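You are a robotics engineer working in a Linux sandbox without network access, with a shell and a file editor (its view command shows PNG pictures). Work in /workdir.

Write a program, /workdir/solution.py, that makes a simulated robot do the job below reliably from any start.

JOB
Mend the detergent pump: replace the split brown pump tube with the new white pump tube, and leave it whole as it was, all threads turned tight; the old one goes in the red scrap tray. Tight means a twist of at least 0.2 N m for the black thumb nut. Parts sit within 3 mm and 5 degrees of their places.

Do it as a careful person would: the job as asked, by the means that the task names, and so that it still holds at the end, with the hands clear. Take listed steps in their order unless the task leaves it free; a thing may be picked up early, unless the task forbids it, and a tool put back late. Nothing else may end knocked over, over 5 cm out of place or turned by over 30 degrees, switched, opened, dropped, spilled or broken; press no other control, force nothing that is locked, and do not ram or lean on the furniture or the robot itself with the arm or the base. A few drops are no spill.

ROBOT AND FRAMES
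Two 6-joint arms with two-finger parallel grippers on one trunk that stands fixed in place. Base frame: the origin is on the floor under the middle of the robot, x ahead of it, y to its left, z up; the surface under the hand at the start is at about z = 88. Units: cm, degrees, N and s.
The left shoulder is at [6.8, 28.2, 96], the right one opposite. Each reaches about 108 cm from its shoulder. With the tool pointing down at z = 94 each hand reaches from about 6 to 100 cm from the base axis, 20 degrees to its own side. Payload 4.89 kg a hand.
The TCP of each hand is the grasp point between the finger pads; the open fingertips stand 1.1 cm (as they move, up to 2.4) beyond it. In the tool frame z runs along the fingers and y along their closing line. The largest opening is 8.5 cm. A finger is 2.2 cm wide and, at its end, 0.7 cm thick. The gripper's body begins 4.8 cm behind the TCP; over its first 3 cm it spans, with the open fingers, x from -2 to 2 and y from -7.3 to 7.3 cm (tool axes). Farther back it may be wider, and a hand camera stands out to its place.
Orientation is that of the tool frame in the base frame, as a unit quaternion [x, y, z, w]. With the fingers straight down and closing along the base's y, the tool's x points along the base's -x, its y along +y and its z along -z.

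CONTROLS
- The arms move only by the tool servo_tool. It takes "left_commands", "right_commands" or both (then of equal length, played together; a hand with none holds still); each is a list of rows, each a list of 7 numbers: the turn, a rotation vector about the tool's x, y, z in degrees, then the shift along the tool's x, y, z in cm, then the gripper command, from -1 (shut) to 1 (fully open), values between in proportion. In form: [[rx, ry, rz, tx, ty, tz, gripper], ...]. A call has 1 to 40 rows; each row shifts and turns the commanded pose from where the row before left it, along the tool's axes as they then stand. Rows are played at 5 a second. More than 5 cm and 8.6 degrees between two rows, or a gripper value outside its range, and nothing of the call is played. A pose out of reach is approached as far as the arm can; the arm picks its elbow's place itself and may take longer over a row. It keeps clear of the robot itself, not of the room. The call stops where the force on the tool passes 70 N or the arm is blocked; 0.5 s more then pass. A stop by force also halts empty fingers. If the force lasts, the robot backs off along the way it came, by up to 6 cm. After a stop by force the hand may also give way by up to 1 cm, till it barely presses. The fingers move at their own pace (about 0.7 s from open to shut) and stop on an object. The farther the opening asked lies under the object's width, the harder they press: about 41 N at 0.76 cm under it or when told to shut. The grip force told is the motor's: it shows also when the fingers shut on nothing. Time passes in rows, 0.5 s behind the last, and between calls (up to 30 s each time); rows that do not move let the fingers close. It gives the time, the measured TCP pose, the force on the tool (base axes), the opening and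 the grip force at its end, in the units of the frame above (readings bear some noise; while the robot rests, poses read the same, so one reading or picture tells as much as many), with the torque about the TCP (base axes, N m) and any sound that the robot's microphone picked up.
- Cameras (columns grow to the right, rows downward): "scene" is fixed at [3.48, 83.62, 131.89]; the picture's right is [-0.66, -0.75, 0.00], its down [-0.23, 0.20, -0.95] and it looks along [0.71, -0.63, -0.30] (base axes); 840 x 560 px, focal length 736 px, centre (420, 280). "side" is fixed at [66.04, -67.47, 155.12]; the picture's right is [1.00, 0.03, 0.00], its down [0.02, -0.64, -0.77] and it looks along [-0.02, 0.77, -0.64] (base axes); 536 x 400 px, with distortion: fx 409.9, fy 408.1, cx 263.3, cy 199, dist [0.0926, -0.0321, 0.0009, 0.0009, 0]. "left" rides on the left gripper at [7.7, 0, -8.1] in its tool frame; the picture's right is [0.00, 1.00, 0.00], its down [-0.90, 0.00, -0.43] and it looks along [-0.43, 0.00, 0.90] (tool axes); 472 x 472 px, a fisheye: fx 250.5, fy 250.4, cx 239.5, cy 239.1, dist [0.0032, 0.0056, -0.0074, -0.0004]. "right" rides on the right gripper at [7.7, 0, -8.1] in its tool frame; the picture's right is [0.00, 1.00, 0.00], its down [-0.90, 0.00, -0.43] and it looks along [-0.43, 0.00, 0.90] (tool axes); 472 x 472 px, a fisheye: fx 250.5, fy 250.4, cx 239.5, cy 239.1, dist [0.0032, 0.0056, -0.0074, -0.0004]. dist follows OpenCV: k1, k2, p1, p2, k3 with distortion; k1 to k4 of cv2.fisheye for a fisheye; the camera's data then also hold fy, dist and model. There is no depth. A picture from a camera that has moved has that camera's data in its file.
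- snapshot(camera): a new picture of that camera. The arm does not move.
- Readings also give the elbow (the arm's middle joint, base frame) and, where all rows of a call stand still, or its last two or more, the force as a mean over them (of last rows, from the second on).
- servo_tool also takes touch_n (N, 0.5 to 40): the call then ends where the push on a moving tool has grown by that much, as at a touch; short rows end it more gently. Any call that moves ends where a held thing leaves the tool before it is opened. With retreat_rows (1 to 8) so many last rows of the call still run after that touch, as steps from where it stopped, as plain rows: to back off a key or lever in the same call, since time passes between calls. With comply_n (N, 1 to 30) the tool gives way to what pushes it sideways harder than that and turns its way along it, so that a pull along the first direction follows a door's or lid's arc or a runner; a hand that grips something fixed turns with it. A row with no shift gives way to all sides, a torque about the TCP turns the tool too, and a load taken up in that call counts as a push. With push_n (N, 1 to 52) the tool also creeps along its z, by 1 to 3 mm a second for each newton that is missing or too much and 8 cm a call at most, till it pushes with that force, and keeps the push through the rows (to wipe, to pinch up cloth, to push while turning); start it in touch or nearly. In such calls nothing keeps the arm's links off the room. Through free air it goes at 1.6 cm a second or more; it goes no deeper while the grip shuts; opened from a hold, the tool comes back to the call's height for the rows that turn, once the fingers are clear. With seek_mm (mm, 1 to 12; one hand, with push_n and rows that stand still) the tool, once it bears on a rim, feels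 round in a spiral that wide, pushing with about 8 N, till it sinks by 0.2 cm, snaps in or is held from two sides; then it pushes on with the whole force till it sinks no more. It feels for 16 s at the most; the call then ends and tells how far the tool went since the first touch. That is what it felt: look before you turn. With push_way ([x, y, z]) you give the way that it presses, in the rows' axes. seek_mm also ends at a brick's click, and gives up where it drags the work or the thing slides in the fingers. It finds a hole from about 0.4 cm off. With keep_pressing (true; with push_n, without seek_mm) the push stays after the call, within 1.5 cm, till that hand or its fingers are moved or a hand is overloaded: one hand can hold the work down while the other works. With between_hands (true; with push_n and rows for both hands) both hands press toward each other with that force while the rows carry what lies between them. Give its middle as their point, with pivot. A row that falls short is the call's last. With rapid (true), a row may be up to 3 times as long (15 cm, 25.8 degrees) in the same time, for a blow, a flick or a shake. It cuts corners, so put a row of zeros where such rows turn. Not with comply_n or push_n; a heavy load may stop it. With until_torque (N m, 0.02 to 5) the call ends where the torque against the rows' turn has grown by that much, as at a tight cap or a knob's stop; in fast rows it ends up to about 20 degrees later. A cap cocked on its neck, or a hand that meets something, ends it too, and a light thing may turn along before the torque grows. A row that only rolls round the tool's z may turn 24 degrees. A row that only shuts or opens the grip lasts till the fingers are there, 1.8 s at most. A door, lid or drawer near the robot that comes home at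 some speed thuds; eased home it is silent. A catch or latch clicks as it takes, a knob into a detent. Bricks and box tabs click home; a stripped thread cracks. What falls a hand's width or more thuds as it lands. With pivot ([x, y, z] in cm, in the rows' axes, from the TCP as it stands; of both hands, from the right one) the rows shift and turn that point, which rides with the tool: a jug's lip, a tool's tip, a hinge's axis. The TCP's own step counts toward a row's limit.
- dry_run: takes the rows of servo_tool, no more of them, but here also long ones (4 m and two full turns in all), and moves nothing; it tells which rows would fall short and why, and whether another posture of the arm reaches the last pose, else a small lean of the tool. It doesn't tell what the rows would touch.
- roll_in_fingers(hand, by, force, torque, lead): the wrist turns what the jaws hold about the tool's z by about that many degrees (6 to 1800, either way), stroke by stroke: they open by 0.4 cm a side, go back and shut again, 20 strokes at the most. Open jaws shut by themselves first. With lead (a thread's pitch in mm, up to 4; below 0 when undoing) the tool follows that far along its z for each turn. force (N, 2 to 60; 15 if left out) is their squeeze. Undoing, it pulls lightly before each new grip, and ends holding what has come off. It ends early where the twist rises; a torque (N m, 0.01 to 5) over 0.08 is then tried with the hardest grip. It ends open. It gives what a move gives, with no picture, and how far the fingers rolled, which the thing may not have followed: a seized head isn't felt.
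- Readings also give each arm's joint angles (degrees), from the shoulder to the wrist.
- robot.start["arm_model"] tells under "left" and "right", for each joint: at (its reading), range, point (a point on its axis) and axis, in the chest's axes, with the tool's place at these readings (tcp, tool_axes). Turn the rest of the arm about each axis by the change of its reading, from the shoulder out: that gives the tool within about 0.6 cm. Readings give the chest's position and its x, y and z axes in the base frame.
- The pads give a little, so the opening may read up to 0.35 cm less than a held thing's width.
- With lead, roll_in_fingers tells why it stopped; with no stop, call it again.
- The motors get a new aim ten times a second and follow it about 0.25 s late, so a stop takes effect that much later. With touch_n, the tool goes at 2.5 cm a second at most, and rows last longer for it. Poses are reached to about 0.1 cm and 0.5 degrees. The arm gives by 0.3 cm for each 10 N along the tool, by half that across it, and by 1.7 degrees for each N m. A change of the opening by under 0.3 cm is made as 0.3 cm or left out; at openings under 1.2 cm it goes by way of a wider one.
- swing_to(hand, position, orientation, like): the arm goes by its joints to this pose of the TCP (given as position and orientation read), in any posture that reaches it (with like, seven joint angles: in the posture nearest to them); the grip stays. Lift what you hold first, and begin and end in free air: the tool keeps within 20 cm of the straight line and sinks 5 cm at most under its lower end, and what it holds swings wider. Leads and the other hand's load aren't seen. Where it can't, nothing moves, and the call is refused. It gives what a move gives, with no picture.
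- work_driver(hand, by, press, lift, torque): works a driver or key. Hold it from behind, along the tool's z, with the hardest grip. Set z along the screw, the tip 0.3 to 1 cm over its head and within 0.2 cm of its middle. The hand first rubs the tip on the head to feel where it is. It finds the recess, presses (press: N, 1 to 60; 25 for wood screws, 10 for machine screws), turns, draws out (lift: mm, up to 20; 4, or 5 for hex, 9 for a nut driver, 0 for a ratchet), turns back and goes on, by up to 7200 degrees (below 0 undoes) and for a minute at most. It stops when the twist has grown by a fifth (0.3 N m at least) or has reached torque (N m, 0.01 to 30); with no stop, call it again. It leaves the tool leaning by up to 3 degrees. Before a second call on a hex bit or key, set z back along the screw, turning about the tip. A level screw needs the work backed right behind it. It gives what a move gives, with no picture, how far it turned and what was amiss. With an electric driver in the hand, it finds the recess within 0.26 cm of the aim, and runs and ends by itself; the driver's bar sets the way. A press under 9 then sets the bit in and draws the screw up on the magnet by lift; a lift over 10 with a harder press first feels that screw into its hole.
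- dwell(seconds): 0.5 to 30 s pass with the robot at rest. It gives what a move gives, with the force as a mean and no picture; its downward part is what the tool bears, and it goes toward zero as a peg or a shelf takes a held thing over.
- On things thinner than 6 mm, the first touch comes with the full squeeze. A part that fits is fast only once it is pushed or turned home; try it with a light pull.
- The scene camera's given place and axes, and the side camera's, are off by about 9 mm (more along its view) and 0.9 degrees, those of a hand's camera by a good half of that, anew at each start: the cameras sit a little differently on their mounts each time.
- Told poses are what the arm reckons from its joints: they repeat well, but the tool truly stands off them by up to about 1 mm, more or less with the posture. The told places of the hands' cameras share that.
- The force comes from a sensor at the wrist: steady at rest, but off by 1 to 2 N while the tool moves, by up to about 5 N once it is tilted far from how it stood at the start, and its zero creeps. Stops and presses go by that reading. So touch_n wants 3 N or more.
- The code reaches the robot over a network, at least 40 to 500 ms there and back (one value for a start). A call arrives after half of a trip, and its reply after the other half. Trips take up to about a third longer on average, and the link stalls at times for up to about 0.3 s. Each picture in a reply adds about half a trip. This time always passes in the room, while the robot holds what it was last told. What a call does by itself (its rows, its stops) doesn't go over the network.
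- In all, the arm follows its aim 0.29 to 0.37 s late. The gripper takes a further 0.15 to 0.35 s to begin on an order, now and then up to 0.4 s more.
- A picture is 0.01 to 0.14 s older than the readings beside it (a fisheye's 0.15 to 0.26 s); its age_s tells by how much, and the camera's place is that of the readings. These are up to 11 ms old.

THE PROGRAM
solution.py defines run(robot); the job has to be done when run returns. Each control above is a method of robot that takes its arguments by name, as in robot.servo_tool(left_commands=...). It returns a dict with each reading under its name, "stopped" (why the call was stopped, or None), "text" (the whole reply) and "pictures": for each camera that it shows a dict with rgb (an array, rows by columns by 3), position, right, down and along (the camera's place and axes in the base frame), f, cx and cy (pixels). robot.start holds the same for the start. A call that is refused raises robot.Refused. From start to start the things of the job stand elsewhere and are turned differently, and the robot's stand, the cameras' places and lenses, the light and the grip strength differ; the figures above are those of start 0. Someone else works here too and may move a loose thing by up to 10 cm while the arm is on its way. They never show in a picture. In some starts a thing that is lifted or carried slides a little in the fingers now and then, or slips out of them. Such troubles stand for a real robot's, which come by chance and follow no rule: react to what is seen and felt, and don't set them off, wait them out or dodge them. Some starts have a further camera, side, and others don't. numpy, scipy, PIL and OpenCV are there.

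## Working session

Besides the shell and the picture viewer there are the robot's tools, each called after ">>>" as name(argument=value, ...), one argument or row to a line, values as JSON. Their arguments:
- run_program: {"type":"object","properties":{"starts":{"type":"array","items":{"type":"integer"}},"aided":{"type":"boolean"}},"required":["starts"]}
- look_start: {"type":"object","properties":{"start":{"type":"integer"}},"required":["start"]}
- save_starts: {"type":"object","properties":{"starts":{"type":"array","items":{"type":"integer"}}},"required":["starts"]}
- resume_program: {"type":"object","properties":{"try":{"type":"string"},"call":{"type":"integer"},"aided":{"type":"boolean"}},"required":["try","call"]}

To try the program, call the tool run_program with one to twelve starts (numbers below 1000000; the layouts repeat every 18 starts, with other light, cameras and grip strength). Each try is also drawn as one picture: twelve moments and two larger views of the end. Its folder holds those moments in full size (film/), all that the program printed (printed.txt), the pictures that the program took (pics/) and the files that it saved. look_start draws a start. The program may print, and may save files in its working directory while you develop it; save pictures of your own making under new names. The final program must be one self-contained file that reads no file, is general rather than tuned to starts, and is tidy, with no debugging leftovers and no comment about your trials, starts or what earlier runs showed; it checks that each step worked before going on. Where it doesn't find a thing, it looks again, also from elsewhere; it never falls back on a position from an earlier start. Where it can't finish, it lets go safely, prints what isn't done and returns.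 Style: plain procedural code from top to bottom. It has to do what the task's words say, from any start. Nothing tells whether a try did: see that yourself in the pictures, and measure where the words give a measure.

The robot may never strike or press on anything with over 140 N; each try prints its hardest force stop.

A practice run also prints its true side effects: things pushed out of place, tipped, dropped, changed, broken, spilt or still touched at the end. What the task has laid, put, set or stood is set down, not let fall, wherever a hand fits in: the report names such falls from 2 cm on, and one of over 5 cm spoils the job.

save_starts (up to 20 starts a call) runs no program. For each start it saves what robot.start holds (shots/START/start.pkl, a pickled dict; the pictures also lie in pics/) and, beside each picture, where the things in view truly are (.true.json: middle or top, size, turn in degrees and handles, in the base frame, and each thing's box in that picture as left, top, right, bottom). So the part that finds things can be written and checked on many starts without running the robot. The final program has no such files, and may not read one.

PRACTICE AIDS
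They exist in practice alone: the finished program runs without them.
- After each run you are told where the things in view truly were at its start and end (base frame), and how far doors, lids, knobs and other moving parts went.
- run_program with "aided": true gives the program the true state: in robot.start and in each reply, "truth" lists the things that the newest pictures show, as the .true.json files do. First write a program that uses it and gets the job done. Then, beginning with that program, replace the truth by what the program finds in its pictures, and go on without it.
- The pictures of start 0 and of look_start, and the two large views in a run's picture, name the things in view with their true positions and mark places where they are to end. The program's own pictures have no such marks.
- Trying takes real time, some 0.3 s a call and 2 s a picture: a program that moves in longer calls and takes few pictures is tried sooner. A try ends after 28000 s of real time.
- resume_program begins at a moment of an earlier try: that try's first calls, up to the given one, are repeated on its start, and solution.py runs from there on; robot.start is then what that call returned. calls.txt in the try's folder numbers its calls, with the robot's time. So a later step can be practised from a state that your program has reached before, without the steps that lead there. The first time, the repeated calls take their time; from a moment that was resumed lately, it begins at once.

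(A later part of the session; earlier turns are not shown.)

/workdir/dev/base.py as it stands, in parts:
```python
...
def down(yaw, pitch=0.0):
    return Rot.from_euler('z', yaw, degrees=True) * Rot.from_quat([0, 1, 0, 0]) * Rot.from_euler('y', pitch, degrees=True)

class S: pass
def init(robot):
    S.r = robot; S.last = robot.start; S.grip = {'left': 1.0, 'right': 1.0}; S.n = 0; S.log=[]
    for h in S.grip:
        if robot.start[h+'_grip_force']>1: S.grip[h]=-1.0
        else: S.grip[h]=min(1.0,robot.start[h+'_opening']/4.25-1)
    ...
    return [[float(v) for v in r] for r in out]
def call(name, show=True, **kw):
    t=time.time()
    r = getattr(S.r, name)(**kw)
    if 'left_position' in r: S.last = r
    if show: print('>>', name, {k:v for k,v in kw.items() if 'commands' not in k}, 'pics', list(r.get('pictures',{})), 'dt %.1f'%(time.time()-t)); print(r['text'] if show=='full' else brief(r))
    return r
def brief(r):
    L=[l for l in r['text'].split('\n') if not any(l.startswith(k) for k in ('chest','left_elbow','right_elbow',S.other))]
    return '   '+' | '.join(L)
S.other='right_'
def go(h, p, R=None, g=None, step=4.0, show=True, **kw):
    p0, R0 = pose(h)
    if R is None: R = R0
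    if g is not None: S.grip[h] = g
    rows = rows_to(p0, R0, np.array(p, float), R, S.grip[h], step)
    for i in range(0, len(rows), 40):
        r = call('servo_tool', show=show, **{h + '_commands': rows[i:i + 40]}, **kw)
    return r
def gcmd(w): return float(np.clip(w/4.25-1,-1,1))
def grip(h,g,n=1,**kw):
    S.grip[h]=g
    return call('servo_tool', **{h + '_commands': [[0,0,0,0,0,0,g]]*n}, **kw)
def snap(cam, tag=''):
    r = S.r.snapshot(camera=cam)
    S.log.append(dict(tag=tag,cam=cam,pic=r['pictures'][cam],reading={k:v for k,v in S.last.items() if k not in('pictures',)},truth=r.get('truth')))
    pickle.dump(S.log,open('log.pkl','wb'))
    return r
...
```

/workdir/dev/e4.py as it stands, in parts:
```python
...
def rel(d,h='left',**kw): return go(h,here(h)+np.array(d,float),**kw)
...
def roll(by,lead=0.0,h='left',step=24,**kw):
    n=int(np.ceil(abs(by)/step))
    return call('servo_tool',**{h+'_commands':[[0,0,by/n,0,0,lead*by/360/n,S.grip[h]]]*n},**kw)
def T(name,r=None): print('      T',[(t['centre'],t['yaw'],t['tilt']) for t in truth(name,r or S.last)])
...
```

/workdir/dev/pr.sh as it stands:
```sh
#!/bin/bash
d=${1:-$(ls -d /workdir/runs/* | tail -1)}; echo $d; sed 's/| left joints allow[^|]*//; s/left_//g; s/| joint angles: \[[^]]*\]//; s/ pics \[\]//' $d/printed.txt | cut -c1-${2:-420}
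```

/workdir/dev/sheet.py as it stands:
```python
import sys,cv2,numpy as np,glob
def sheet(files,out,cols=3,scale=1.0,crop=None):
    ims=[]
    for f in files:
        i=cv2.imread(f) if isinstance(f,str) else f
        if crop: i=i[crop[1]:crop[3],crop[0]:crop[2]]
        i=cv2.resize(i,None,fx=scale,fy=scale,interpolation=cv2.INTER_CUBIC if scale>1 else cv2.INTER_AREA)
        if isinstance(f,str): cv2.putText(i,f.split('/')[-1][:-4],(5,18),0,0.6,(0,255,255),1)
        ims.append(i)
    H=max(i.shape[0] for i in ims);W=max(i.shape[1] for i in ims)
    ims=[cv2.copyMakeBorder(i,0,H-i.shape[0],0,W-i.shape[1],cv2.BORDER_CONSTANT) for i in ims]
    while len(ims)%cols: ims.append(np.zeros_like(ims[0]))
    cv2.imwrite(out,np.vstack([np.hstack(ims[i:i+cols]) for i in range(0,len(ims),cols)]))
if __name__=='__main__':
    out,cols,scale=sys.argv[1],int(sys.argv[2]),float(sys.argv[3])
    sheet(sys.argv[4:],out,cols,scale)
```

```bash
cd /workdir; dev/pr.sh "" 300
```

```text
/workdir/runs/005_start0
>> servo_tool {} dt 2.9
   clock: 232.5 | position: [70.11, 21.03, 102.79] | orientation: [0.94, -0.342, 0.002, 0.002] | force: [0.0, 0.6, -0.2] | wrist_torque: [-0.08, -0.01, 0.0] | opening: 2.67 | grip_force: 40.9  
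>> servo_tool {} dt 1.6
   clock: 233.5 | position: [70.12, 21.04, 105.75] | orientation: [0.94, -0.342, 0.001, 0.002] | force: [0.4, 0.8, 0.1] | wrist_torque: [-0.11, 0.05, 0.0] | opening: 2.67 | grip_force: 41.2  
>> servo_tool {} dt 3.0
   clock: 235.4 | position: [70.1, 21.04, 105.73] | orientation: [-0.001, 1.0, -0.004, 0.002] | force: [0.5, 0.7, -0.6] | wrist_torque: [-0.11, 0.06, 0.0] | opening: 2.67 | grip_force: 40.7  
>> servo_tool {} dt 3.0
   clock: 237.4 | position: [51.99, 28.06, 95.12] | orientation: [0.0, 1.0, 0.003, 0.001] | force: [-0.3, -0.3, 0.1] | wrist_torque: [0.04, -0.04, 0.01] | opening: 2.67 | grip_force: 40.4  
>> servo_tool {} dt 1.5
   clock: 238.4 | position: [52.05, 28.01, 91.25] | orientation: [-0.001, 1.0, -0.001, -0.002] | force: [0.0, 0.4, 0.0] | wrist_torque: [-0.07, 0.0, 0.02] | opening: 2.67 | grip_force: 41.0  
>> servo_tool {'touch_n': 3} dt 2.0
   clock: 239.9 | position: [52.02, 28.02, 91.1] | orientation: [0.0, 1.0, -0.001, -0.003] | force: [-0.1, 0.3, 0.6] | wrist_torque: [-0.05, -0.03, 0.02] | opening: 2.67 | grip_force: 40.8  | stopped in row 4 (left hand): the force on the tool changed by as much as was asked; the commanded pose now 
      T [([52.1, 28.0, 88.8], -90.0, 1), ([70.4, 10.7, 96.3], -89.0, 0)]
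>> servo_tool {} dt 1.4
   clock: 241.1 | position: [52.02, 28.02, 91.1] | orientation: [0.0, 1.0, -0.001, -0.003] | force: [-0.3, 0.2, 0.4] | mean force: [-0.15, 0.31, 0.46] | wrist_torque: [-0.04, -0.04, 0.02] | opening: 4.17 | grip_force: 0.0  
>> servo_tool {} dt 0.9
   clock: 242.0 | position: [52.01, 28.03, 95.07] | orientation: [0.0, 1.0, -0.001, -0.002] | force: [-0.6, 0.5, -0.4] | wrist_torque: [-0.07, -0.09, 0.0] | opening: 4.17 | grip_force: 0.0  
      T [([52.1, 28.0, 88.7], -90.0, 0), ([70.4, 10.7, 96.3], -89.0, 0)]
>> servo_tool {} dt 1.2
   clock: 243.4 | position: [51.94, 27.99, 104.01] | orientation: [0.0, 1.0, -0.001, 0.0] | force: [-0.1, 0.6, 0.1] | wrist_torque: [-0.08, -0.03, 0.0] | opening: 4.17 | grip_force: 0.0  
>> servo_tool {} dt 2.5
   clock: 245.5 | position: [70.37, 10.6, 101.95] | orientation: [0.0, 1.0, 0.001, -0.002] | force: [-0.6, 0.3, 0.3] | wrist_torque: [-0.05, -0.08, 0.01] | opening: 4.17 | grip_force: 0.1  
>> servo_tool {} dt 2.1
   clock: 247.8 | position: [70.39, 10.66, 102.01] | orientation: [0.966, 0.257, 0.0, 0.0] | force: [0.3, 0.3, 0.7] | wrist_torque: [-0.04, 0.05, 0.01] | opening: 4.17 | grip_force: 0.1  
>> servo_tool {} dt 1.4
   clock: 249.3 | position: [70.42, 10.65, 98.29] | orientation: [0.966, 0.257, -0.001, 0.0] | force: [0.4, 0.3, 0.2] | wrist_torque: [-0.03, 0.06, 0.02] | opening: 4.17 | grip_force: 0.1  
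>> servo_tool {} dt 3.9
   clock: 251.4 | position: [70.41, 10.67, 98.29] | orientation: [0.967, 0.256, -0.001, -0.001] | force: [0.6, 1.7, 0.7] | mean force: [-0.15, 0.98, 0.86] | wrist_torque: [0.07, 0.2, 0.0] | opening: 2.61 | grip_force: 40.8  
>> servo_tool {} dt 2.8
   clock: 252.4 | position: [70.41, 10.68, 98.29] | orientation: [0.946, 0.323, -0.001, -0.001] | force: [-0.3, 1.1, 0.6] | wrist_torque: [-0.04, 0.11, -0.05] | opening: 2.61 | grip_force: 41.0  
>> servo_tool {} dt 2.8
   clock: 253.5 | position: [70.4, 10.68, 98.29] | orientation: [0.921, 0.39, 0.001, -0.003] | force: [-0.4, 0.1, 0.5] | wrist_torque: [-0.07, 0.03, -0.01] | opening: 2.55 | grip_force: 39.5  
>> servo_tool {} dt 3.0
   clock: 254.6 | position: [70.38, 10.69, 98.29] | orientation: [0.891, 0.453, 0.001, -0.002] | force: [0.5, -0.4, 0.1] | wrist_torque: [0.12, 0.16, 0.0] | opening: 2.55 | grip_force: 40.9  
>> servo_tool {} dt 3.2
   clock: 255.7 | position: [70.38, 10.7, 98.3] | orientation: [0.857, 0.516, 0.0, -0.002] | force: [0.4, 0.6, 0.3] | wrist_torque: [-0.04, 0.1, 0.01] | opening: 2.55 | grip_force: 40.9  
>> servo_tool {} dt 11.7
   clock: 258.9 | position: [70.37, 10.6, 98.4] | orientation: [0.967, -0.256, 0.0, -0.004] | force: [-2.9, -1.9, 0.7] | wrist_torque: [-0.09, -0.08, 0.01] | opening: 2.52 | grip_force: 40.9  
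>> servo_tool {} dt 5.0
   clock: 260.2 | position: [70.38, 10.59, 98.4] | orientation: [0.967, -0.255, -0.001, -0.004] | force: [-2.5, -2.0, -3.0] | wrist_torque: [-0.13, -0.09, 0.01] | opening: 2.52 | grip_force: 40.5  
      T [([52.1, 28.0, 88.7], -90.0, 0), ([70.4, 10.7, 96.4], -144.0, 0)]
>> servo_tool {} dt 4.2
   clock: 261.5 | position: [70.38, 10.59, 98.4] | orientation: [0.967, -0.255, -0.001, -0.005] | force: [-3.3, -2.1, 1.1] | wrist_torque: [0.03, -0.07, 0.0] | opening: 2.52 | grip_force: 41.1  
>> servo_tool {} dt 2.3
   clock: 262.7 | position: [70.4, 10.63, 98.4] | orientation: [0.966, -0.26, 0.003, -0.003] | force: [-0.4, 0.8, 0.2] | mean force: [-1.17, -0.02, 0.47] | wrist_torque: [-0.12, -0.05, 0.02] | opening: 3.6 | grip_force: 0.1  
>> servo_tool {} dt 3.2
   clock: 266.0 | position: [70.43, 10.63, 98.41] | orientation: [0.967, 0.255, 0.001, 0.0] | force: [0.0, 0.9, -0.1] | wrist_torque: [-0.12, 0.01, 0.01] | opening: 3.6 | grip_force: 0.2  
>> servo_tool {} dt 0.8
   clock: 266.9 | position: [70.36, 10.72, 98.36] | orientation: [0.965, 0.26, 0.001, 0.0] | force: [-0.1, 0.2, -0.2] | wrist_torque: [-0.01, 0.0, 0.01] | opening: 3.6 | grip_force: 0.1  
>> servo_tool {} dt 2.5
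   clock: 268.1 | position: [70.38, 10.67, 98.38] | orientation: [0.965, 0.26, 0.001, 0.0] | force: [0.8, -1.9, 0.5] | mean force: [0.37, -0.97, 0.05] | wrist_torque: [-0.04, -0.05, 0.01] | opening: 2.67 | grip_force: 41.1  
>> servo_tool {} dt 10.6
   clock: 271.4 | position: [70.43, 10.6, 98.5] | orientation: [0.967, -0.255, 0.001, 0.002] | force: [0.6, -2.9, 0.1] | wrist_torque: [-0.34, 0.09, -0.01] | opening: 2.67 | grip_force: 41.0  
>> servo_tool {} dt 3.2
   clock: 272.7 | position: [70.43, 10.6, 98.5] | orientation: [0.967, -0.255, 0.001, 0.002] | force: [3.1, -1.8, -6.1] | wrist_torque: [-0.45, 0.07, -0.02] | opening: 2.67 | grip_force: 40.5  
      T [([52.1, 28.0, 88.7], -90.0, 0), ([70.4, 10.7, 96.5], 156.0, 0)]
>> servo_tool {} dt 4.1
   clock: 273.9 | position: [70.42, 10.59, 98.5] | orientation: [0.967, -0.255, 0.001, 0.002] | force: [2.7, -1.9, -2.3] | wrist_torque: [-0.4, 0.1, -0.01] | opening: 2.67 | grip_force: 41.3  
>> servo_tool {} dt 2.1
   clock: 275.2 | position: [70.36, 10.67, 98.57] | orientation: [0.967, -0.256, 0.0, 0.0] | force: [0.5, 0.9, -0.3] | mean force: [1.16, 0.07, -0.61] | wrist_torque: [-0.13, 0.06, 0.01] | opening: 3.69 | grip_force: 0.3  
>> servo_tool {} dt 2.4
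   clock: 278.5 | position: [70.35, 10.64, 98.53] | orientation: [0.965, 0.261, 0.0, -0.001] | force: [-0.2, 0.2, 0.2] | wrist_torque: [-0.03, -0.03, 0.01] | opening: 3.69 | grip_force: 0.1  
>> servo_tool {} dt 0.7
   clock: 279.4 | position: [70.46, 10.73, 98.54] | orientation: [0.966, 0.26, 0.001, -0.001] | force: [-0.3, 0.6, -0.1] | wrist_torque: [-0.09, -0.04, 0.01] | opening: 3.69 | grip_force: 0.0  
>> servo_tool {} dt 1.8
   clock: 280.7 | position: [70.47, 10.69, 98.55] | orientation: [0.966, 0.258, 0.001, -0.001] | force: [0.0, -0.6, 0.6] | mean force: [-0.09, 0.0, 0.27] | wrist_torque: [-0.17, -0.12, 0.01] | opening: 2.67 | grip_force: 40.7  
>> servo_tool {} dt 8.5
   clock: 284.0 | position: [70.45, 10.58, 98.63] | orientation: [0.966, -0.258, 0.003, 0.0] | force: [1.6, -2.6, 0.0] | wrist_torque: [-0.1, 0.01, 0.0] | opening: 2.67 | grip_force: 40.9  
>> servo_tool {} dt 2.2
   clock: 285.2 | position: [70.44, 10.59, 98.65] | orientation: [0.966, -0.257, 0.004, -0.001] | force: [1.3, -4.0, -3.8] | wrist_torque: [-0.01, -0.16, 0.02] | opening: 2.64 | grip_force: 41.1  
      T [([52.1, 28.0, 88.7], -90.0, 0), ([70.4, 10.7, 96.6], 96.0, 0)]
>> servo_tool {} dt 2.2
   clock: 286.5 | position: [70.43, 10.58, 98.62] | orientation: [0.966, -0.257, 0.004, -0.002] | force: [1.3, -4.1, -0.1] | wrist_torque: [0.07, -0.14, 0.04] | opening: 2.64 | grip_force: 40.5  
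>> servo_tool {} dt 1.9
   clock: 288.2 | position: [70.43, 10.57, 98.63] | orientation: [0.967, -0.255, 0.004, -0.002] | force: [0.3, 0.4, -0.5] | mean force: [0.34, 0.31, -0.3] | wrist_torque: [-0.05, 0.04, 0.02] | opening: 3.63 | grip_force: 0.1  
>> servo_tool {} dt 3.9
   clock: 291.5 | position: [70.42, 10.69, 98.65] | orientation: [0.966, 0.258, 0.0, -0.001] | force: [-0.2, 1.0, 0.1] | wrist_torque: [-0.15, -0.02, 0.02] | opening: 3.63 | grip_force: 0.0  
>> servo_tool {} dt 0.8
   clock: 292.4 | position: [70.44, 10.7, 98.63] | orientation: [0.966, 0.26, 0.0, -0.001] | force: [-0.2, 0.8, 0.4] | wrist_torque: [-0.11, -0.03, 0.02] | opening: 3.63 | grip_force: 0.1  
>> servo_tool {} dt 2.9
   clock: 293.8 | position: [70.44, 10.69, 98.64] | orientation: [0.966, 0.259, 0.0, -0.001] | force: [-0.6, 0.3, 0.7] | mean force: [-0.21, 0.47, 0.48] | wrist_torque: [-0.07, -0.07, 0.0] | opening: 2.52 | grip_force: 41.1  
>> servo_tool {} dt 10.6
   clock: 297.1 | position: [70.44, 10.55, 98.72] | orientation: [0.966, -0.258, 0.002, 0.0] | force: [0.6, -3.0, -0.5] | wrist_torque: [0.09, -0.11, 0.0] | opening: 2.52 | grip_force: 41.2  
>> servo_tool {} dt 3.3
   clock: 298.4 | position: [70.44, 10.55, 98.72] | orientation: [0.967, -0.255, 0.003, 0.0] | force: [1.8, -2.7, -4.7] | wrist_torque: [-0.13, -0.06, 0.02] | opening: 2.52 | grip_force: 41.3  
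      T [([52.1, 28.0, 88.7], -90.0, 0), ([70.4, 10.7, 96.7], 37.0, 0)]
>> servo_tool {} dt 2.9
   clock: 299.6 | position: [70.44, 10.55, 98.72] | orientation: [0.967, -0.255, 0.003, 0.0] | force: [0.7, -3.0, -0.5] | wrist_torque: [-0.09, -0.06, 0.01] | opening: 2.52 | grip_force: 41.1  
>> servo_tool {} dt 1.6
   clock: 300.7 | position: [70.43, 10.73, 98.72] | orientation: [0.967, -0.255, 0.003, 0.0] | force: [0.1, 0.4, 0.6] | mean force: [0.39, -0.53, 0.23] | wrist_torque: [-0.07, 0.0, 0.01] | opening: 3.6 | grip_force: 0.0  
>> servo_tool {} dt 3.1
   clock: 304.0 | position: [70.4, 10.68, 98.72] | orientation: [0.966, 0.26, -0.002, 0.0] | force: [-0.9, 0.1, 0.8] | wrist_torque: [-0.02, -0.12, 0.02] | opening: 3.6 | grip_force: 0.1  
>> servo_tool {} dt 1.7
   clock: 304.9 | position: [70.45, 10.68, 98.72] | orientation: [0.965, 0.26, 0.001, 0.001] | force: [0.3, 0.6, -0.1] | wrist_torque: [-0.09, 0.03, 0.02] | opening: 3.6 | grip_force: 0.0  
>> servo_tool {} dt 2.6
   clock: 306.6 | position: [70.41, 10.69, 98.75] | orientation: [0.965, 0.26, 0.001, 0.001] | force: [-0.4, 1.4, 0.3] | mean force: [-0.02, 0.98, 0.01] | wrist_torque: [-0.08, 0.02, 0.02] | opening: 2.67 | grip_force: 41.0  
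>> servo_tool {} dt 9.4
   clock: 309.9 | position: [70.4, 10.6, 98.85] | orientation: [0.967, -0.255, 0.003, 0.002] | force: [0.5, -3.9, 0.1] | wrist_torque: [0.03, -0.02, 0.0] | opening: 2.67 | grip_force: 40.8  
>> servo_tool {} dt 2.9
   clock: 311.1 | position: [70.4, 10.61, 98.86] | orientation: [0.967, -0.254, 0.003, 0.001] | force: [0.5, -4.1, -3.7] | wrist_torque: [0.02, -0.14, 0.0] | opening: 2.67 | grip_force: 41.1  
      T [([52.1, 28.0, 88.7], -90.0, 0), ([70.4, 10.7, 96.8], -22.0, 0)]
>> servo_tool {} dt 3.0
   clock: 312.4 | position: [70.4, 10.6, 98.85] | orientation: [0.967, -0.254, 0.004, 0.0] | force: [0.4, -3.7, 0.0] | wrist_torque: [0.12, -0.08, 0.02] | opening: 2.67 | grip_force: 40.8  
>> servo_tool {} dt 2.1
   clock: 313.7 | position: [70.4, 10.69, 98.83] | orientation: [0.966, -0.258, 0.004, 0.0] | force: [0.1, 0.3, -0.1] | mean force: [0.32, -1.37, -0.14] | wrist_torque: [-0.03, 0.02, 0.01] | opening: 3.63 | grip_force: 0.0  
>> servo_tool {} dt 2.5
   clock: 316.9 | position: [70.43, 10.69, 98.86] | orientation: [0.967, 0.256, 0.0, 0.002] | force: [-0.7, 0.5, -0.3] | wrist_torque: [-0.06, -0.11, 0.01] | opening: 3.63 | grip_force: 0.0  
>> servo_tool {} dt 0.6
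   clock: 317.8 | position: [70.42, 10.68, 98.88] | orientation: [0.965, 0.261, 0.004, 0.0] | force: [0.0, 0.0, -0.1] | wrist_torque: [0.0, -0.01, 0.02] | opening: 3.63 | grip_force: 0.1  
>> servo_tool {} dt 2.1
   clock: 319.1 | position: [70.41, 10.69, 98.88] | orientation: [0.965, 0.261, 0.004, 0.0] | force: [0.0, 0.4, 0.3] | mean force: [0.03, 0.32, 0.23] | wrist_torque: [0.01, 0.03, 0.0] | opening: 2.67 | grip_force: 41.2  
>> servo_tool {} dt 9.4
   clock: 322.4 | position: [70.41, 10.56, 98.97] | orientation: [0.967, -0.254, 0.001, 0.001] | force: [2.2, -1.9, 0.8] | wrist_torque: [-0.06, -0.02, -0.01] | opening: 2.67 | grip_force: 40.4  
>> servo_tool {} dt 3.8
   clock: 323.6 | position: [70.4, 10.56, 98.97] | orientation: [0.967, -0.253, 0.0, 0.002] | force: [3.3, -1.4, -3.7] | wrist_torque: [-0.27, 0.01, -0.01] | opening: 2.67 | grip_force: 40.3  
      T [([52.1, 28.0, 88.7], -90.0, 0), ([70.4, 10.7, 96.8], -82.0, 0)]
>> servo_tool {} dt 3.0
   clock: 324.9 | position: [70.39, 10.56, 98.96] | orientation: [0.967, -0.253, 0.0, 0.003] | force: [3.3, -0.6, 0.1] | wrist_torque: [-0.33, 0.06, 0.03] | opening: 2.67 | grip_force: 40.6  
>> servo_tool {} dt 2.8
   clock: 326.6 | position: [70.31, 10.63, 98.96] | orientation: [0.966, -0.257, 0.002, 0.0] | force: [-0.8, 0.2, 0.3] | mean force: [0.73, -0.27, 0.61] | wrist_torque: [-0.03, -0.12, 0.01] | opening: 3.63 | grip_force: 0.2  
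>> servo_tool {} dt 3.2
   clock: 329.8 | position: [70.34, 10.64, 98.96] | orientation: [0.965, 0.261, 0.001, 0.001] | force: [0.2, 0.4, 0.4] | wrist_torque: [-0.07, 0.02, 0.02] | opening: 3.63 | grip_force: 0.1  
>> servo_tool {} dt 0.8
   clock: 330.7 | position: [70.41, 10.71, 99.01] | orientation: [0.965, 0.261, 0.002, 0.0] | force: [0.3, 0.5, 0.6] | wrist_torque: [-0.06, 0.03, 0.02] | opening: 3.63 | grip_force: 0.1  
>> servo_tool {} dt 2.8
   clock: 332.2 | position: [70.43, 10.68, 99.02] | orientation: [0.965, 0.261, 0.0, -0.003] | force: [-0.1, -0.7, 0.6] | mean force: [-0.19, -0.02, 0.62] | wrist_torque: [-0.17, -0.12, 0.03] | opening: 2.49 | grip_force: 40.8  
>> servo_tool {} dt 10.5
   clock: 335.4 | position: [70.41, 10.56, 99.09] | orientation: [0.967, -0.255, 0.001, 0.0] | force: [1.0, -2.4, -0.2] | wrist_torque: [-0.22, 0.02, 0.0] | opening: 2.49 | grip_force: 40.6  
>> servo_tool {} dt 3.0
   clock: 336.7 | position: [70.41, 10.56, 99.09] | orientation: [0.967, -0.255, 0.001, -0.001] | force: [0.8, -3.8, -5.9] | wrist_torque: [-0.21, -0.05, 0.01] | opening: 2.49 | grip_force: 40.4  
      T [([52.1, 28.0, 88.7], -90.0, 0), ([70.4, 10.7, 96.9], -142.0, 0)]
>> servo_tool {} dt 3.0
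   clock: 338.0 | position: [70.41, 10.56, 99.09] | orientation: [0.967, -0.255, 0.001, -0.001] | force: [-0.1, -3.4, -0.3] | wrist_torque: [-0.21, -0.01, 0.0] | opening: 2.49 | grip_force: 41.2  
>> servo_tool {} dt 2.0
   clock: 339.2 | position: [70.43, 10.72, 99.1] | orientation: [0.966, -0.259, 0.001, 0.0] | force: [-0.5, -0.1, 0.5] | mean force: [-0.39, -1.31, 0.35] | wrist_torque: [0.01, -0.08, 0.02] | opening: 3.6 | grip_force: 0.0  
>> servo_tool {} dt 3.1
   clock: 342.5 | position: [70.41, 10.69, 99.12] | orientation: [0.965, 0.26, 0.0, -0.002] | force: [0.0, 0.5, 0.0] | wrist_torque: [-0.06, 0.0, 0.02] | opening: 3.6 | grip_force: 0.0  
>> servo_tool {} dt 1.7
   clock: 343.4 | position: [70.4, 10.68, 99.12] | orientation: [0.966, 0.257, 0.0, -0.002] | force: [0.0, 0.4, 0.2] | wrist_torque: [-0.05, -0.01, 0.02] | opening: 3.6 | grip_force: 0.1  
>> servo_tool {} dt 2.4
   clock: 344.6 | position: [70.41, 10.67, 99.13] | orientation: [0.966, 0.257, 0.0, -0.002] | force: [0.9, -0.3, 0.6] | mean force: [0.45, 0.06, 0.38] | wrist_torque: [-0.04, 0.04, 0.02] | opening: 2.67 | grip_force: 40.7  
>> servo_tool {} dt 10.4
   clock: 347.9 | position: [70.42, 10.64, 99.23] | orientation: [0.966, -0.257, 0.001, 0.002] | force: [-2.4, -2.0, 0.4] | wrist_torque: [-0.08, -0.03, 0.02] | opening: 2.67 | grip_force: 41.3  
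>> servo_tool {} dt 3.0
   clock: 349.2 | position: [70.42, 10.63, 99.44] | orientation: [0.966, -0.26, 0.001, 0.001] | force: [-0.1, 0.2, 0.1] | wrist_torque: [-0.03, -0.02, 0.03] | opening: 2.67 | grip_force: 41.1  
      T [([52.1, 28.0, 88.7], -90.0, 0), ([70.4, 10.7, 97.2], 158.0, 0)]
>> servo_tool {} dt 3.3
   clock: 351.0 | position: [70.37, 10.67, 102.43] | orientation: [0.966, -0.26, 0.001, 0.001] | force: [-0.1, 0.1, -0.5] | wrist_torque: [-0.01, -0.03, 0.0] | opening: 2.67 | grip_force: 40.9  
      T [([68.1, 15.8, 92.5], -89.0, 0)]
```

```bash
cd /workdir; tail -2 runs/005_start0/calls.txt; python3 - <<'E'
s=open('dev/base.py').read()
a=s.index('def call(');b=s.index("S.other=")
s=s[:a]+'''def call(name, show=True, **kw):
    t=time.time()
    r = getattr(S.r, name)(**kw)
    if 'left_position' in r: S.last = r
    h=kw.get('hand') or ('right' if 'right_commands' in kw else 'left')
    if show and S.verbose: print(name[:5], {k:v for k,v in kw.items() if 'commands' not in k} or '', brief(r,h), 'dt%.0f'%(time.time()-t))
    return r
def brief(r,h):
    R=Rot.from_quat(r[h+'_orientation']); x=R.apply([-1,0,0]); z=R.apply([0,0,1])
    extra=[l for l in r['text'].split('\\n') if not l.startswith(('clock','chest','left_','right_','left joints','right joints'))]
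    return 't%.0f p%s yaw%.1f lean(%.1f,%.1f) F%s T%s op%.2f g%.0f %s'%(r['clock'],r[h+'_position'],np.degrees(np.arctan2(x[1],x[0])),*np.degrees(z[:2]),r.get(h+'_mean force',r[h+'_force']),r[h+'_wrist_torque'],r[h+'_opening'],r[h+'_grip_force'],'; '.join(extra)[:200])
S.verbose=True
'''+s[b:]
e=open('dev/e4.py').read(); s+=e[:e.index('def run')]
s+='''def aim(cam_pos,target):
    z=np.array(target,float)-cam_pos; z/=np.linalg.norm(z)
    right=np.cross([0,0,1.],z); right/=np.linalg.norm(right); dn=np.cross(z,right)
    C=np.stack([right,dn,z],1); Ct=np.array([[0,-0.9026,-0.4305],[1,0,0],[0,-0.4305,0.9026]])
    R=Rot.from_matrix(C@Ct.T)
    return np.array(cam_pos)-R.apply([7.7,0,-8.1]),R
'''
open('dev/base.py','w').write(s)
E
cat > dev/e5.py <<'E'
def views(tag):
    S.verbose=False
    c=np.array([70.3,15.85])
    for p,R in [((c[0]+2,c[1],101),down(1,0)),((c[0]-4,c[1],100.5),down(1,-15)),((c[0],c[1],101),down(91))]:
        go('left',p,R,g=1); snap('left',tag)
    go('left',(c[0],c[1],103),down(1))
    S.verbose=True
def run(robot):
    init(robot)
    rel([0,0,3]); roll(150); snap('left','nut held')
    go('left',[52,22,98],down(0)); go('left',[52,22,91.5],down(0)); go('left',[52,22,90],down(0),step=0.1,touch_n=3)
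    grip('left',gcmd(4.6)); rel([0,0,12])
    c=np.array([70.3,15.85])
    views('cover')
    go('left',[*c,102],down(1),g=gcmd(4.6)); go('left',[*c,98.2],down(1),step=0.5,touch_n=5); snap('left','cover pre')
    grip('left',-1); snap('left','cover gripped')
    rel([0,0,1],step=0.2); rel([0,0,4],step=1); snap('left','cover held'); T('clear pump cover')
    go('left',[50,8,103],down(0)); snap('left','cover held'); go('left',[50,8,92],down(0)); go('left',[50,8,90],down(0),step=0.1,touch_n=3)
    grip('left',gcmd(4.6)); rel([0,0,4]); snap('left','cover on table'); rel([0,0,8]);snap('left','cover on table'); T('clear pump cover')
    views('rotor')
    go('left',[*c,102],down(1),g=gcmd(3.4)); go('left',[*c,97.6],down(1),step=0.5,touch_n=5); snap('left','rotor pre')
    grip('left',-1); snap('left','rotor gripped')
    rel([0,0,0.5],step=0.1);rel([0,0,0.5],step=0.1); rel([0,0,4],step=1); snap('left','rotor held'); T('pump rotor')
    go('left',[48,37,103],down(0)); snap('left','rotor held'); go('left',[48,37,93.5],down(0)); go('left',[48,37,90],down(0),step=0.1,touch_n=3)
    grip('left',gcmd(3.6)); rel([0,0,4]); snap('left','rotor on table'); rel([0,0,8]);snap('left','rotor on table'); T('pump rotor')
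    views('old tube')
    snap('scene');snap('side')
E
cat dev/base.py dev/e5.py > solution.py
```

```text
101 351.0 s servo_tool
102 351.1 s snapshot
```

>>> resume_program(
  try="005_start0",
  call=102,
  aided=true,
)

```text
start 0: the program ran to its end; ended at 434 s after 66 calls; force stops 0; side effects: none; picture: runs/006_start0/film.png
truly, at the start (base frame, cm): detergent pump middle [68.1, 15.8, 92.5], turned -89.0 degrees; new white pump tube middle [64.7, 39.8, 90.5], turned 101.0 degrees; pump rotor middle [70.3, 15.8, 94.8], turned -89.0 degrees; clear pump cover middle [70.3, 15.8, 96.3], turned -89.0 degrees; black thumb nut middle [70.2, 21.0, 96.3], turned -89.0 degrees; black thumb nut middle [70.4, 10.6, 96.3], turned -89.0 degrees; split brown pump tube middle [69.0, 15.8, 94.9], turned -89.0 degrees; red scrap tray top [72.9, -19.1, 88.4], turned -120.0 degrees; red scrap tray middle [72.9, -19.1, 89.4], turned -120.0 degrees; spoon drawer middle [49.6, -10.0, 73.7], slid to 0.0 (shut 0.0, open 36.8); spares board middle [71.7, 35.9, 88.4], turned -119.0 degrees
truly, at the end (base frame, cm): detergent pump middle [68.1, 15.8, 92.5], turned -89.0 degrees; new white pump tube middle [64.7, 39.8, 90.5], turned 101.0 degrees; pump rotor middle [48.0, 37.0, 89.6], turned -90.0 degrees; clear pump cover middle [50.0, 7.9, 89.1], turned -89.0 degrees; black thumb nut middle [52.1, 28.0, 88.7], turned -90.0 degrees; black thumb nut middle [52.1, 22.0, 88.7], turned 8.0 degrees; split brown pump tube middle [69.0, 15.8, 94.9], turned -89.0 degrees; red scrap tray top [72.9, -19.1, 88.4], turned -120.0 degrees; spares board middle [71.7, 35.9, 88.4], turned -119.0 degrees; coffee cup middle [91.8, 10.3, 91.3], turned -148.0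 degrees; cutlery pot middle [102.5, 11.0, 94.5], turned -90.0 degrees; soup bowl middle [97.5, -4.5, 90.7], turned 64.0 degrees; red scrap tray middle [72.9, -19.1, 89.4], turned -120.0 degrees; detergent pump leaflet middle [97.0, 44.2, 101.3], turned -93.0 degrees; spoon drawer middle [49.6, -10.0, 73.7], slid to 0.0 (shut 0.0, open 36.8); fork drawer middle [49.6, 39.3, 73.7], slid to 0.0 (shut 0.0, open 36.8)
truly, parts that move: spoon drawer slides from 0 (shut) to 368 (open) mm: 0 at the start, 0 to 0 on the way, 0 at the end; fork drawer slides from 0 (shut) to 368 (open) mm: 0 at the start, 0 to 0 on the way, 0 at the end
9.0, 0)]
servo  t385 p[50.08, 7.99, 102.87] yaw0.1 lean(0.2,0.2) F[-0.2, -0.2, -0.1] T[0.04, -0.04, 0.02] op3.21 g41  dt3
servo  t386 p[49.98, 7.91, 92.02] yaw0.1 lean(0.2,0.0) F[0.0, 0.3, -0.3] T[-0.04, 0.01, 0.03] op3.21 g41  dt3
servo {'touch_n': 3} t389 p[50.01, 7.88, 91.03] yaw0.1 lean(0.2,0.0) F[-0.6, 0.4, -0.4] T[-0.04, -0.08, 0.03] op3.21 g41 stopped in row 12 (left hand): the force on the tool changed by as much as was asked; the commanded pose now lies on the row's line, as far along as the tool got dt5
servo  t390 p[50.01, 7.89, 91.04] yaw0.1 lean(-0.1,-0.5) F[-0.69, 0.29, 0.11] T[-0.03, -0.1, 0.03] op4.59 g0  dt2
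servo  t391 p[50.04, 7.9, 95.06] yaw0.1 lean(-0.1,-0.5) F[0.4, 0.2, 0.4] T[-0.03, 0.05, -0.01] op4.59 g0  dt1
servo  t393 p[49.96, 7.9, 103.02] yaw0.1 lean(-0.1,-0.5) F[0.0, 0.2, -0.2] T[-0.04, -0.01, 0.01] op4.59 g0  dt1
      T [([50.0, 7.9, 89.1], -89.0, 0)]
servo  t404 p[70.3, 15.8, 102.0] yaw1.0 lean(-0.0,0.1) F[-0.7, 0.9, -0.3] T[-0.13, -0.11, 0.04] op3.36 g0  dt2
servo {'touch_n': 5} t406 p[70.31, 15.85, 97.6] yaw1.0 lean(0.1,0.1) F[-0.1, 0.3, 0.2] T[-0.05, 0.0, 0.04] op3.36 g0  dt2
servo  t408 p[70.3, 15.84, 97.6] yaw1.0 lean(0.1,0.1) F[-0.08, 0.29, 0.24] T[-0.03, -0.01, 0.04] op1.89 g41  dt2
servo  t410 p[70.28, 15.85, 98.09] yaw1.0 lean(0.1,0.1) F[-0.6, 0.7, -0.2] T[-0.1, -0.09, 0.02] op1.89 g41  dt3
servo  t411 p[70.29, 15.85, 98.56] yaw1.0 lean(0.1,0.1) F[-0.5, 0.4, 0.1] T[-0.05, -0.06, 0.02] op1.89 g40  dt2
servo  t413 p[70.34, 15.93, 102.59] yaw1.0 lean(0.1,0.1) F[-0.2, 0.1, -0.5] T[-0.01, -0.03, 0.01] op1.89 g41  dt2
      T [([70.3, 16.0, 99.8], -89.0, 0)]
servo  t415 p[47.94, 36.98, 103.0] yaw-0.1 lean(0.0,0.0) F[0.1, 0.9, 0.5] T[-0.12, 0.01, 0.02] op1.89 g41  dt4
servo  t416 p[48.0, 36.97, 93.48] yaw-0.1 lean(0.0,0.1) F[0.2, 0.0, 0.7] T[0.0, 0.03, 0.04] op1.89 g41  dt2
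servo {'touch_n': 3} t420 p[48.02, 36.96, 92.42] yaw-0.1 lean(0.0,0.1) F[0.2, 0.0, 0.1] T[0.01, 0.0, 0.03] op1.89 g41 stopped in row 14 (left hand): the force on the tool changed by as much as was asked; the commanded pose now lies on the row's line, as far along as the tool got dt5
servo  t421 p[48.02, 36.96, 92.42] yaw-0.1 lean(0.0,0.1) F[0.05, -0.08, 0.05] T[0.04, 0.0, 0.03] op3.57 g0  dt2
servo  t422 p[48.03, 36.98, 96.43] yaw-0.1 lean(0.0,0.1) F[-0.2, 0.3, 0.1] T[-0.03, -0.03, 0.02] op3.57 g0  dt1
servo  t423 p[48.03, 36.97, 104.45] yaw-0.1 lean(0.1,0.1) F[-0.6, 0.7, -0.3] T[-0.1, -0.1, 0.02] op3.57 g0  dt1
      T [([48.0, 37.0, 89.6], -90.0, 0)]
```

```bash
cd /workdir; dev/pr.sh "" 200
```

```text
/workdir/runs/006_start0
servo  t352 p[70.38, 10.67, 105.43] yaw149.9 lean(0.1,-0.1) F[0.4, 1.3, -0.8] T[-0.16, 0.06, 0.0] op2.67 g40  dt2
servo  t354 p[70.36, 10.64, 105.45] yaw0.2 lean(0.2,0.2) F[-0.8, -0.2, -0.2] T[0.03, -0.13, 0.02] op2.67 g41  dt3
servo  t356 p[52.08, 22.1, 98.01] yaw-0.2 lean(-0.0,-0.1) F[0.3, 0.9, 0.1] T[-0.11, 0.04, 0.01] op2.67 g40  dt4
servo  t357 p[51.93, 21.94, 91.47] yaw-0.2 lean(-0.1,-0.1) F[0.1, 0.5, 0.2] T[-0.07, 0.01, 0.03] op2.67 g40  dt2
servo {'touch_n': 3} t359 p[51.94, 21.95, 90.99] yaw-0.2 lean(-0.1,-0.1) F[0.3, -0.1, 1.1] T[-0.01, 0.06, 0.03] op2.67 g41 stopped in row 7 (left hand): the force on the tool changed by as much as was
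servo  t361 p[51.94, 21.96, 91.0] yaw0.3 lean(-0.1,-0.1) F[0.11, 0.28, 0.07] T[-0.04, 0.01, 0.04] op4.65 g0  dt1
servo  t362 p[51.93, 21.96, 103.0] yaw0.3 lean(0.0,-0.1) F[-0.5, 0.8, -0.4] T[-0.12, -0.07, 0.01] op4.65 g0  dt2
servo  t375 p[70.3, 15.88, 102.06] yaw1.1 lean(0.1,-0.2) F[-0.2, 0.8, 0.7] T[-0.11, -0.04, 0.04] op4.65 g0  dt1
servo {'touch_n': 5} t377 p[70.33, 15.82, 98.19] yaw0.6 lean(-0.5,0.1) F[-0.1, 1.0, 0.2] T[-0.14, -0.04, 0.04] op4.65 g0  dt2
servo  t379 p[70.33, 15.83, 98.21] yaw0.6 lean(-0.5,0.1) F[-0.27, 1.01, 0.26] T[-0.14, -0.05, 0.04] op3.21 g41  dt3
servo  t381 p[70.3, 15.82, 99.21] yaw0.6 lean(-0.3,-0.0) F[-0.4, 1.3, -1.1] T[-0.2, -0.07, 0.01] op3.21 g41  dt3
servo  t383 p[70.28, 15.82, 103.19] yaw0.6 lean(-0.5,0.1) F[-0.4, 0.5, -0.8] T[-0.07, -0.07, 0.01] op3.21 g41  dt3
      T [([70.2, 15.9, 101.3], -89.0, 0)]
servo  t385 p[50.08, 7.99, 102.87] yaw0.1 lean(0.2,0.2) F[-0.2, -0.2, -0.1] T[0.04, -0.04, 0.02] op3.21 g41  dt3
servo  t386 p[49.98, 7.91, 92.02] yaw0.1 lean(0.2,0.0) F[0.0, 0.3, -0.3] T[-0.04, 0.01, 0.03] op3.21 g41  dt3
servo {'touch_n': 3} t389 p[50.01, 7.88, 91.03] yaw0.1 lean(0.2,0.0) F[-0.6, 0.4, -0.4] T[-0.04, -0.08, 0.03] op3.21 g41 stopped in row 12 (left hand): the force on the tool changed by as much as was 
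servo  t390 p[50.01, 7.89, 91.04] yaw0.1 lean(-0.1,-0.5) F[-0.69, 0.29, 0.11] T[-0.03, -0.1, 0.03] op4.59 g0  dt2
servo  t391 p[50.04, 7.9, 95.06] yaw0.1 lean(-0.1,-0.5) F[0.4, 0.2, 0.4] T[-0.03, 0.05, -0.01] op4.59 g0  dt1
servo  t393 p[49.96, 7.9, 103.02] yaw0.1 lean(-0.1,-0.5) F[0.0, 0.2, -0.2] T[-0.04, -0.01, 0.01] op4.59 g0  dt1
      T [([50.0, 7.9, 89.1], -89.0, 0)]
servo  t404 p[70.3, 15.8, 102.0] yaw1.0 lean(-0.0,0.1) F[-0.7, 0.9, -0.3] T[-0.13, -0.11, 0.04] op3.36 g0  dt2
servo {'touch_n': 5} t406 p[70.31, 15.85, 97.6] yaw1.0 lean(0.1,0.1) F[-0.1, 0.3, 0.2] T[-0.05, 0.0, 0.04] op3.36 g0  dt2
servo  t408 p[70.3, 15.84, 97.6] yaw1.0 lean(0.1,0.1) F[-0.08, 0.29, 0.24] T[-0.03, -0.01, 0.04] op1.89 g41  dt2
servo  t410 p[70.28, 15.85, 98.09] yaw1.0 lean(0.1,0.1) F[-0.6, 0.7, -0.2] T[-0.1, -0.09, 0.02] op1.89 g41  dt3
servo  t411 p[70.29, 15.85, 98.56] yaw1.0 lean(0.1,0.1) F[-0.5, 0.4, 0.1] T[-0.05, -0.06, 0.02] op1.89 g40  dt2
servo  t413 p[70.34, 15.93, 102.59] yaw1.0 lean(0.1,0.1) F[-0.2, 0.1, -0.5] T[-0.01, -0.03, 0.01] op1.89 g41  dt2
      T [([70.3, 16.0, 99.8], -89.0, 0)]
servo  t415 p[47.94, 36.98, 103.0] yaw-0.1 lean(0.0,0.0) F[0.1, 0.9, 0.5] T[-0.12, 0.01, 0.02] op1.89 g41  dt4
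servo  t416 p[48.0, 36.97, 93.48] yaw-0.1 lean(0.0,0.1) F[0.2, 0.0, 0.7] T[0.0, 0.03, 0.04] op1.89 g41  dt2
servo {'touch_n': 3} t420 p[48.02, 36.96, 92.42] yaw-0.1 lean(0.0,0.1) F[0.2, 0.0, 0.1] T[0.01, 0.0, 0.03] op1.89 g41 stopped in row 14 (left hand): the force on the tool changed by as much as was ask
servo  t421 p[48.02, 36.96, 92.42] yaw-0.1 lean(0.0,0.1) F[0.05, -0.08, 0.05] T[0.04, 0.0, 0.03] op3.57 g0  dt2
servo  t422 p[48.03, 36.98, 96.43] yaw-0.1 lean(0.0,0.1) F[-0.2, 0.3, 0.1] T[-0.03, -0.03, 0.02] op3.57 g0  dt1
servo  t423 p[48.03, 36.97, 104.45] yaw-0.1 lean(0.1,0.1) F[-0.6, 0.7, -0.3] T[-0.1, -0.1, 0.02] op3.57 g0  dt1
      T [([48.0, 37.0, 89.6], -90.0, 0)]
```

```bash
cd /workdir; cat > dev/logsheet.py <<'E'
import sys,pickle,cv2,numpy as np,glob
sys.path.insert(0,'/workdir/dev')
from sheet import sheet
def load(run):
    d=glob.glob(f'/workdir/runs/{int(run):03d}_*')[0]
    return pickle.load(open(d+'/log.pkl','rb'))
if __name__=='__main__':
    L=load(sys.argv[1])
    if len(sys.argv)==2:
        for i,e in enumerate(L): print(i,e['tag'],e['cam'])
    else:
        cols,scale=int(sys.argv[2]),float(sys.argv[3]); crop=[int(v) for v in sys.argv[4].split(',')]
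        ims=[]
        for i in sys.argv[5:]:
            im=L[int(i)]['pic']['rgb'][:,:,::-1][crop[1]:crop[3],crop[0]:crop[2]]
            im=cv2.resize(im,None,fx=scale,fy=scale,interpolation=cv2.INTER_CUBIC)
            cv2.putText(im,f"{i} {L[int(i)]['tag']}",(5,18),0,0.6,(0,0,255),1); ims.append(im)
        sheet(ims,'/workdir/pics/a.png',cols,1.0)
E
python3 dev/logsheet.py 6 | tr '\n' ';'; python3 dev/logsheet.py 6 3 2 100,90,380,350 1 2 3 10 11 12 19 20 21
```

```text
0 nut held left;1 cover left;2 cover left;3 cover left;4 cover pre left;5 cover gripped left;6 cover held left;7 cover held left;8 cover on table left;9 cover on table left;10 rotor left;11 rotor left;12 rotor left;13 rotor pre left;14 rotor gripped left;15 rotor held left;16 rotor held left;17 rotor on table left;18 rotor on table left;19 old tube left;20 old tube left;21 old tube left;22  scene;23  side;
```

View /workdir/pics/a.png

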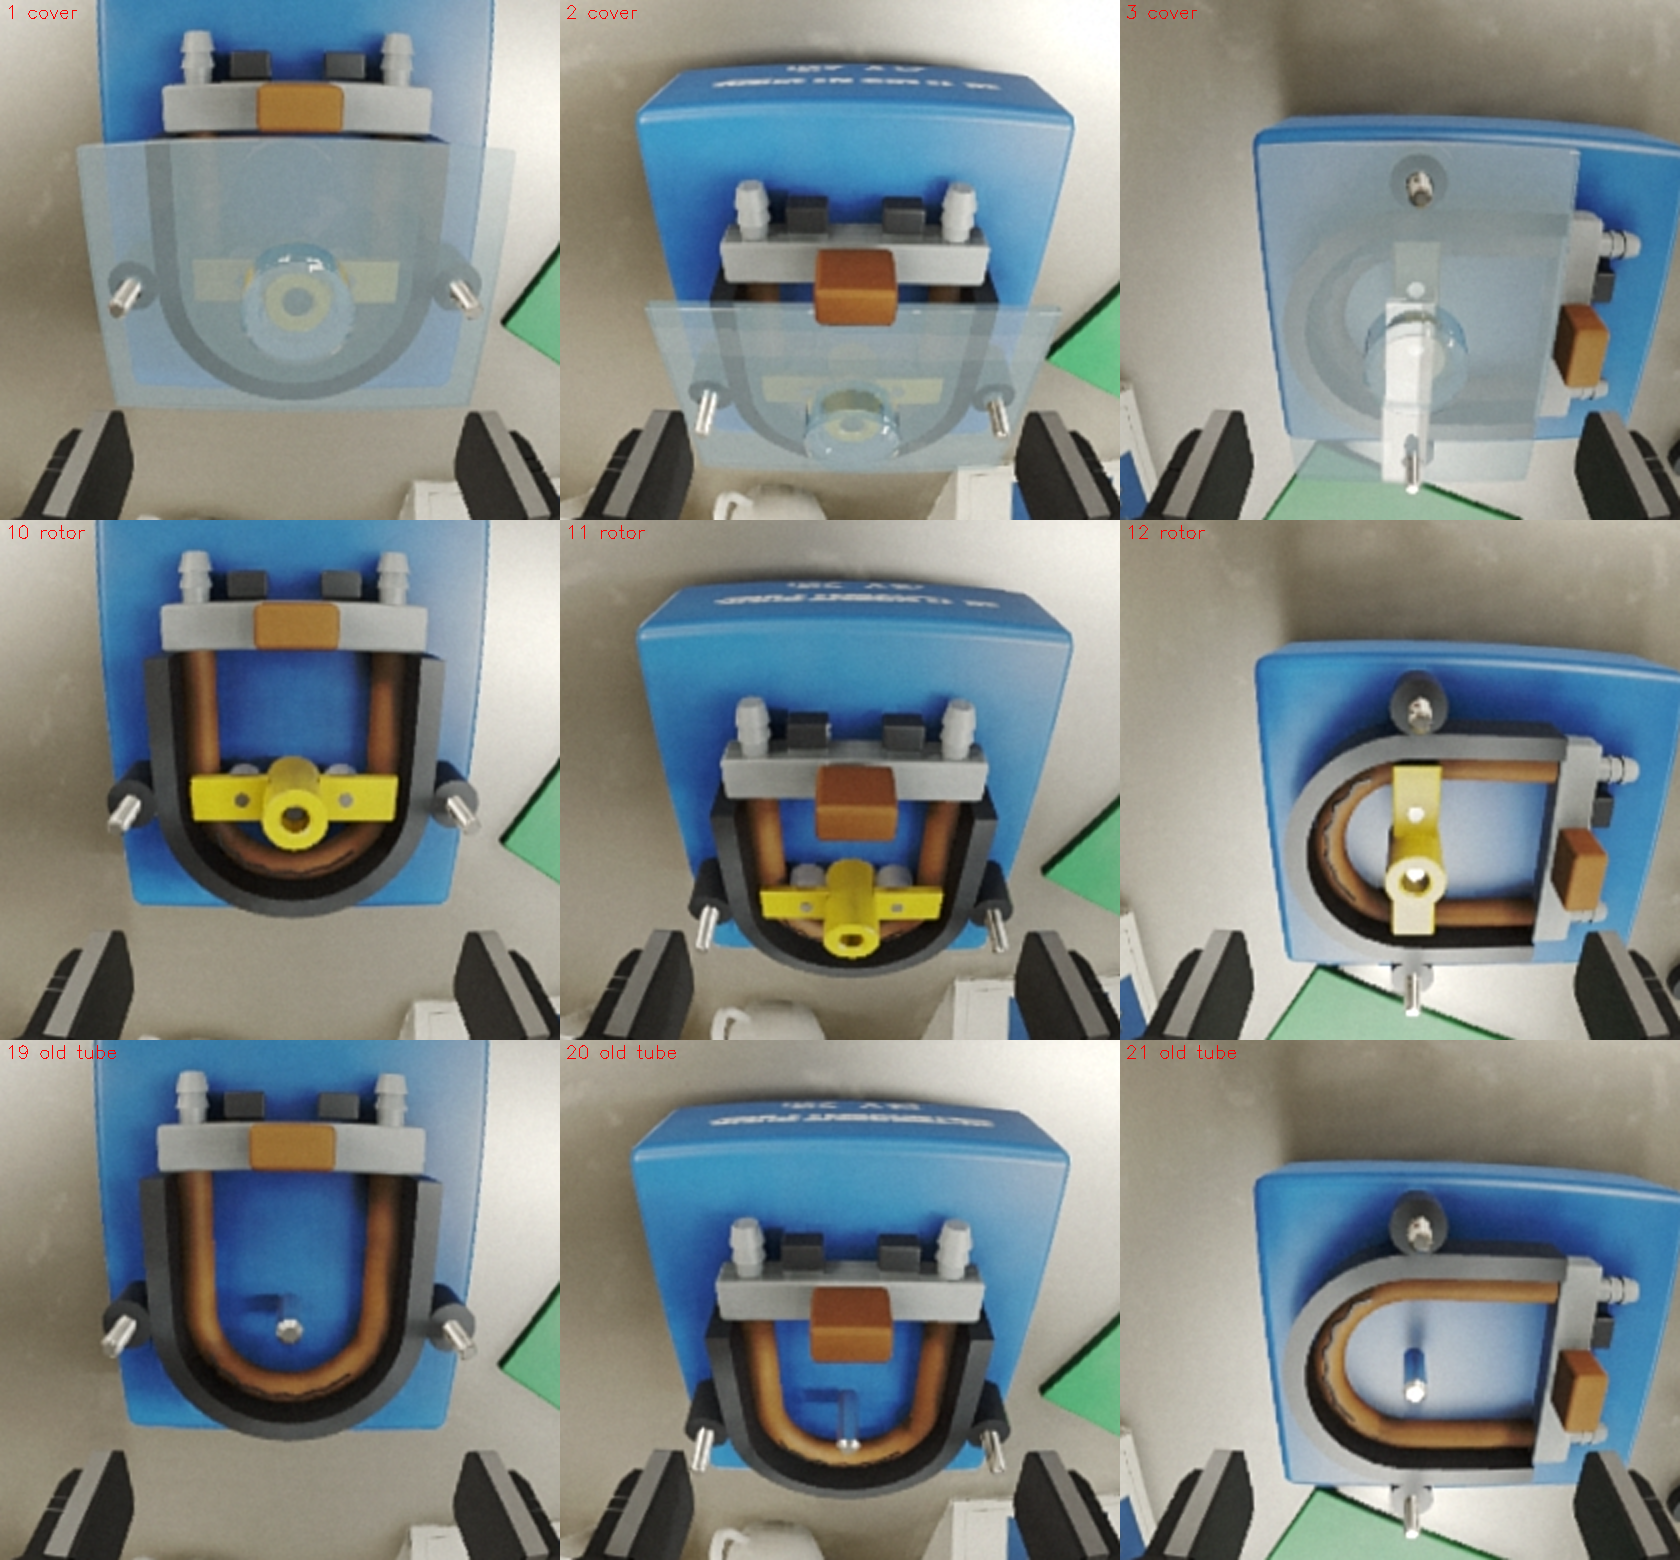

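```bash
cd /workdir; python3 dev/logsheet.py 6 3 1.6 70,130,420,420 0 4 6 7 8 9 13 15 16 17 18
```

```text
(no output)
```

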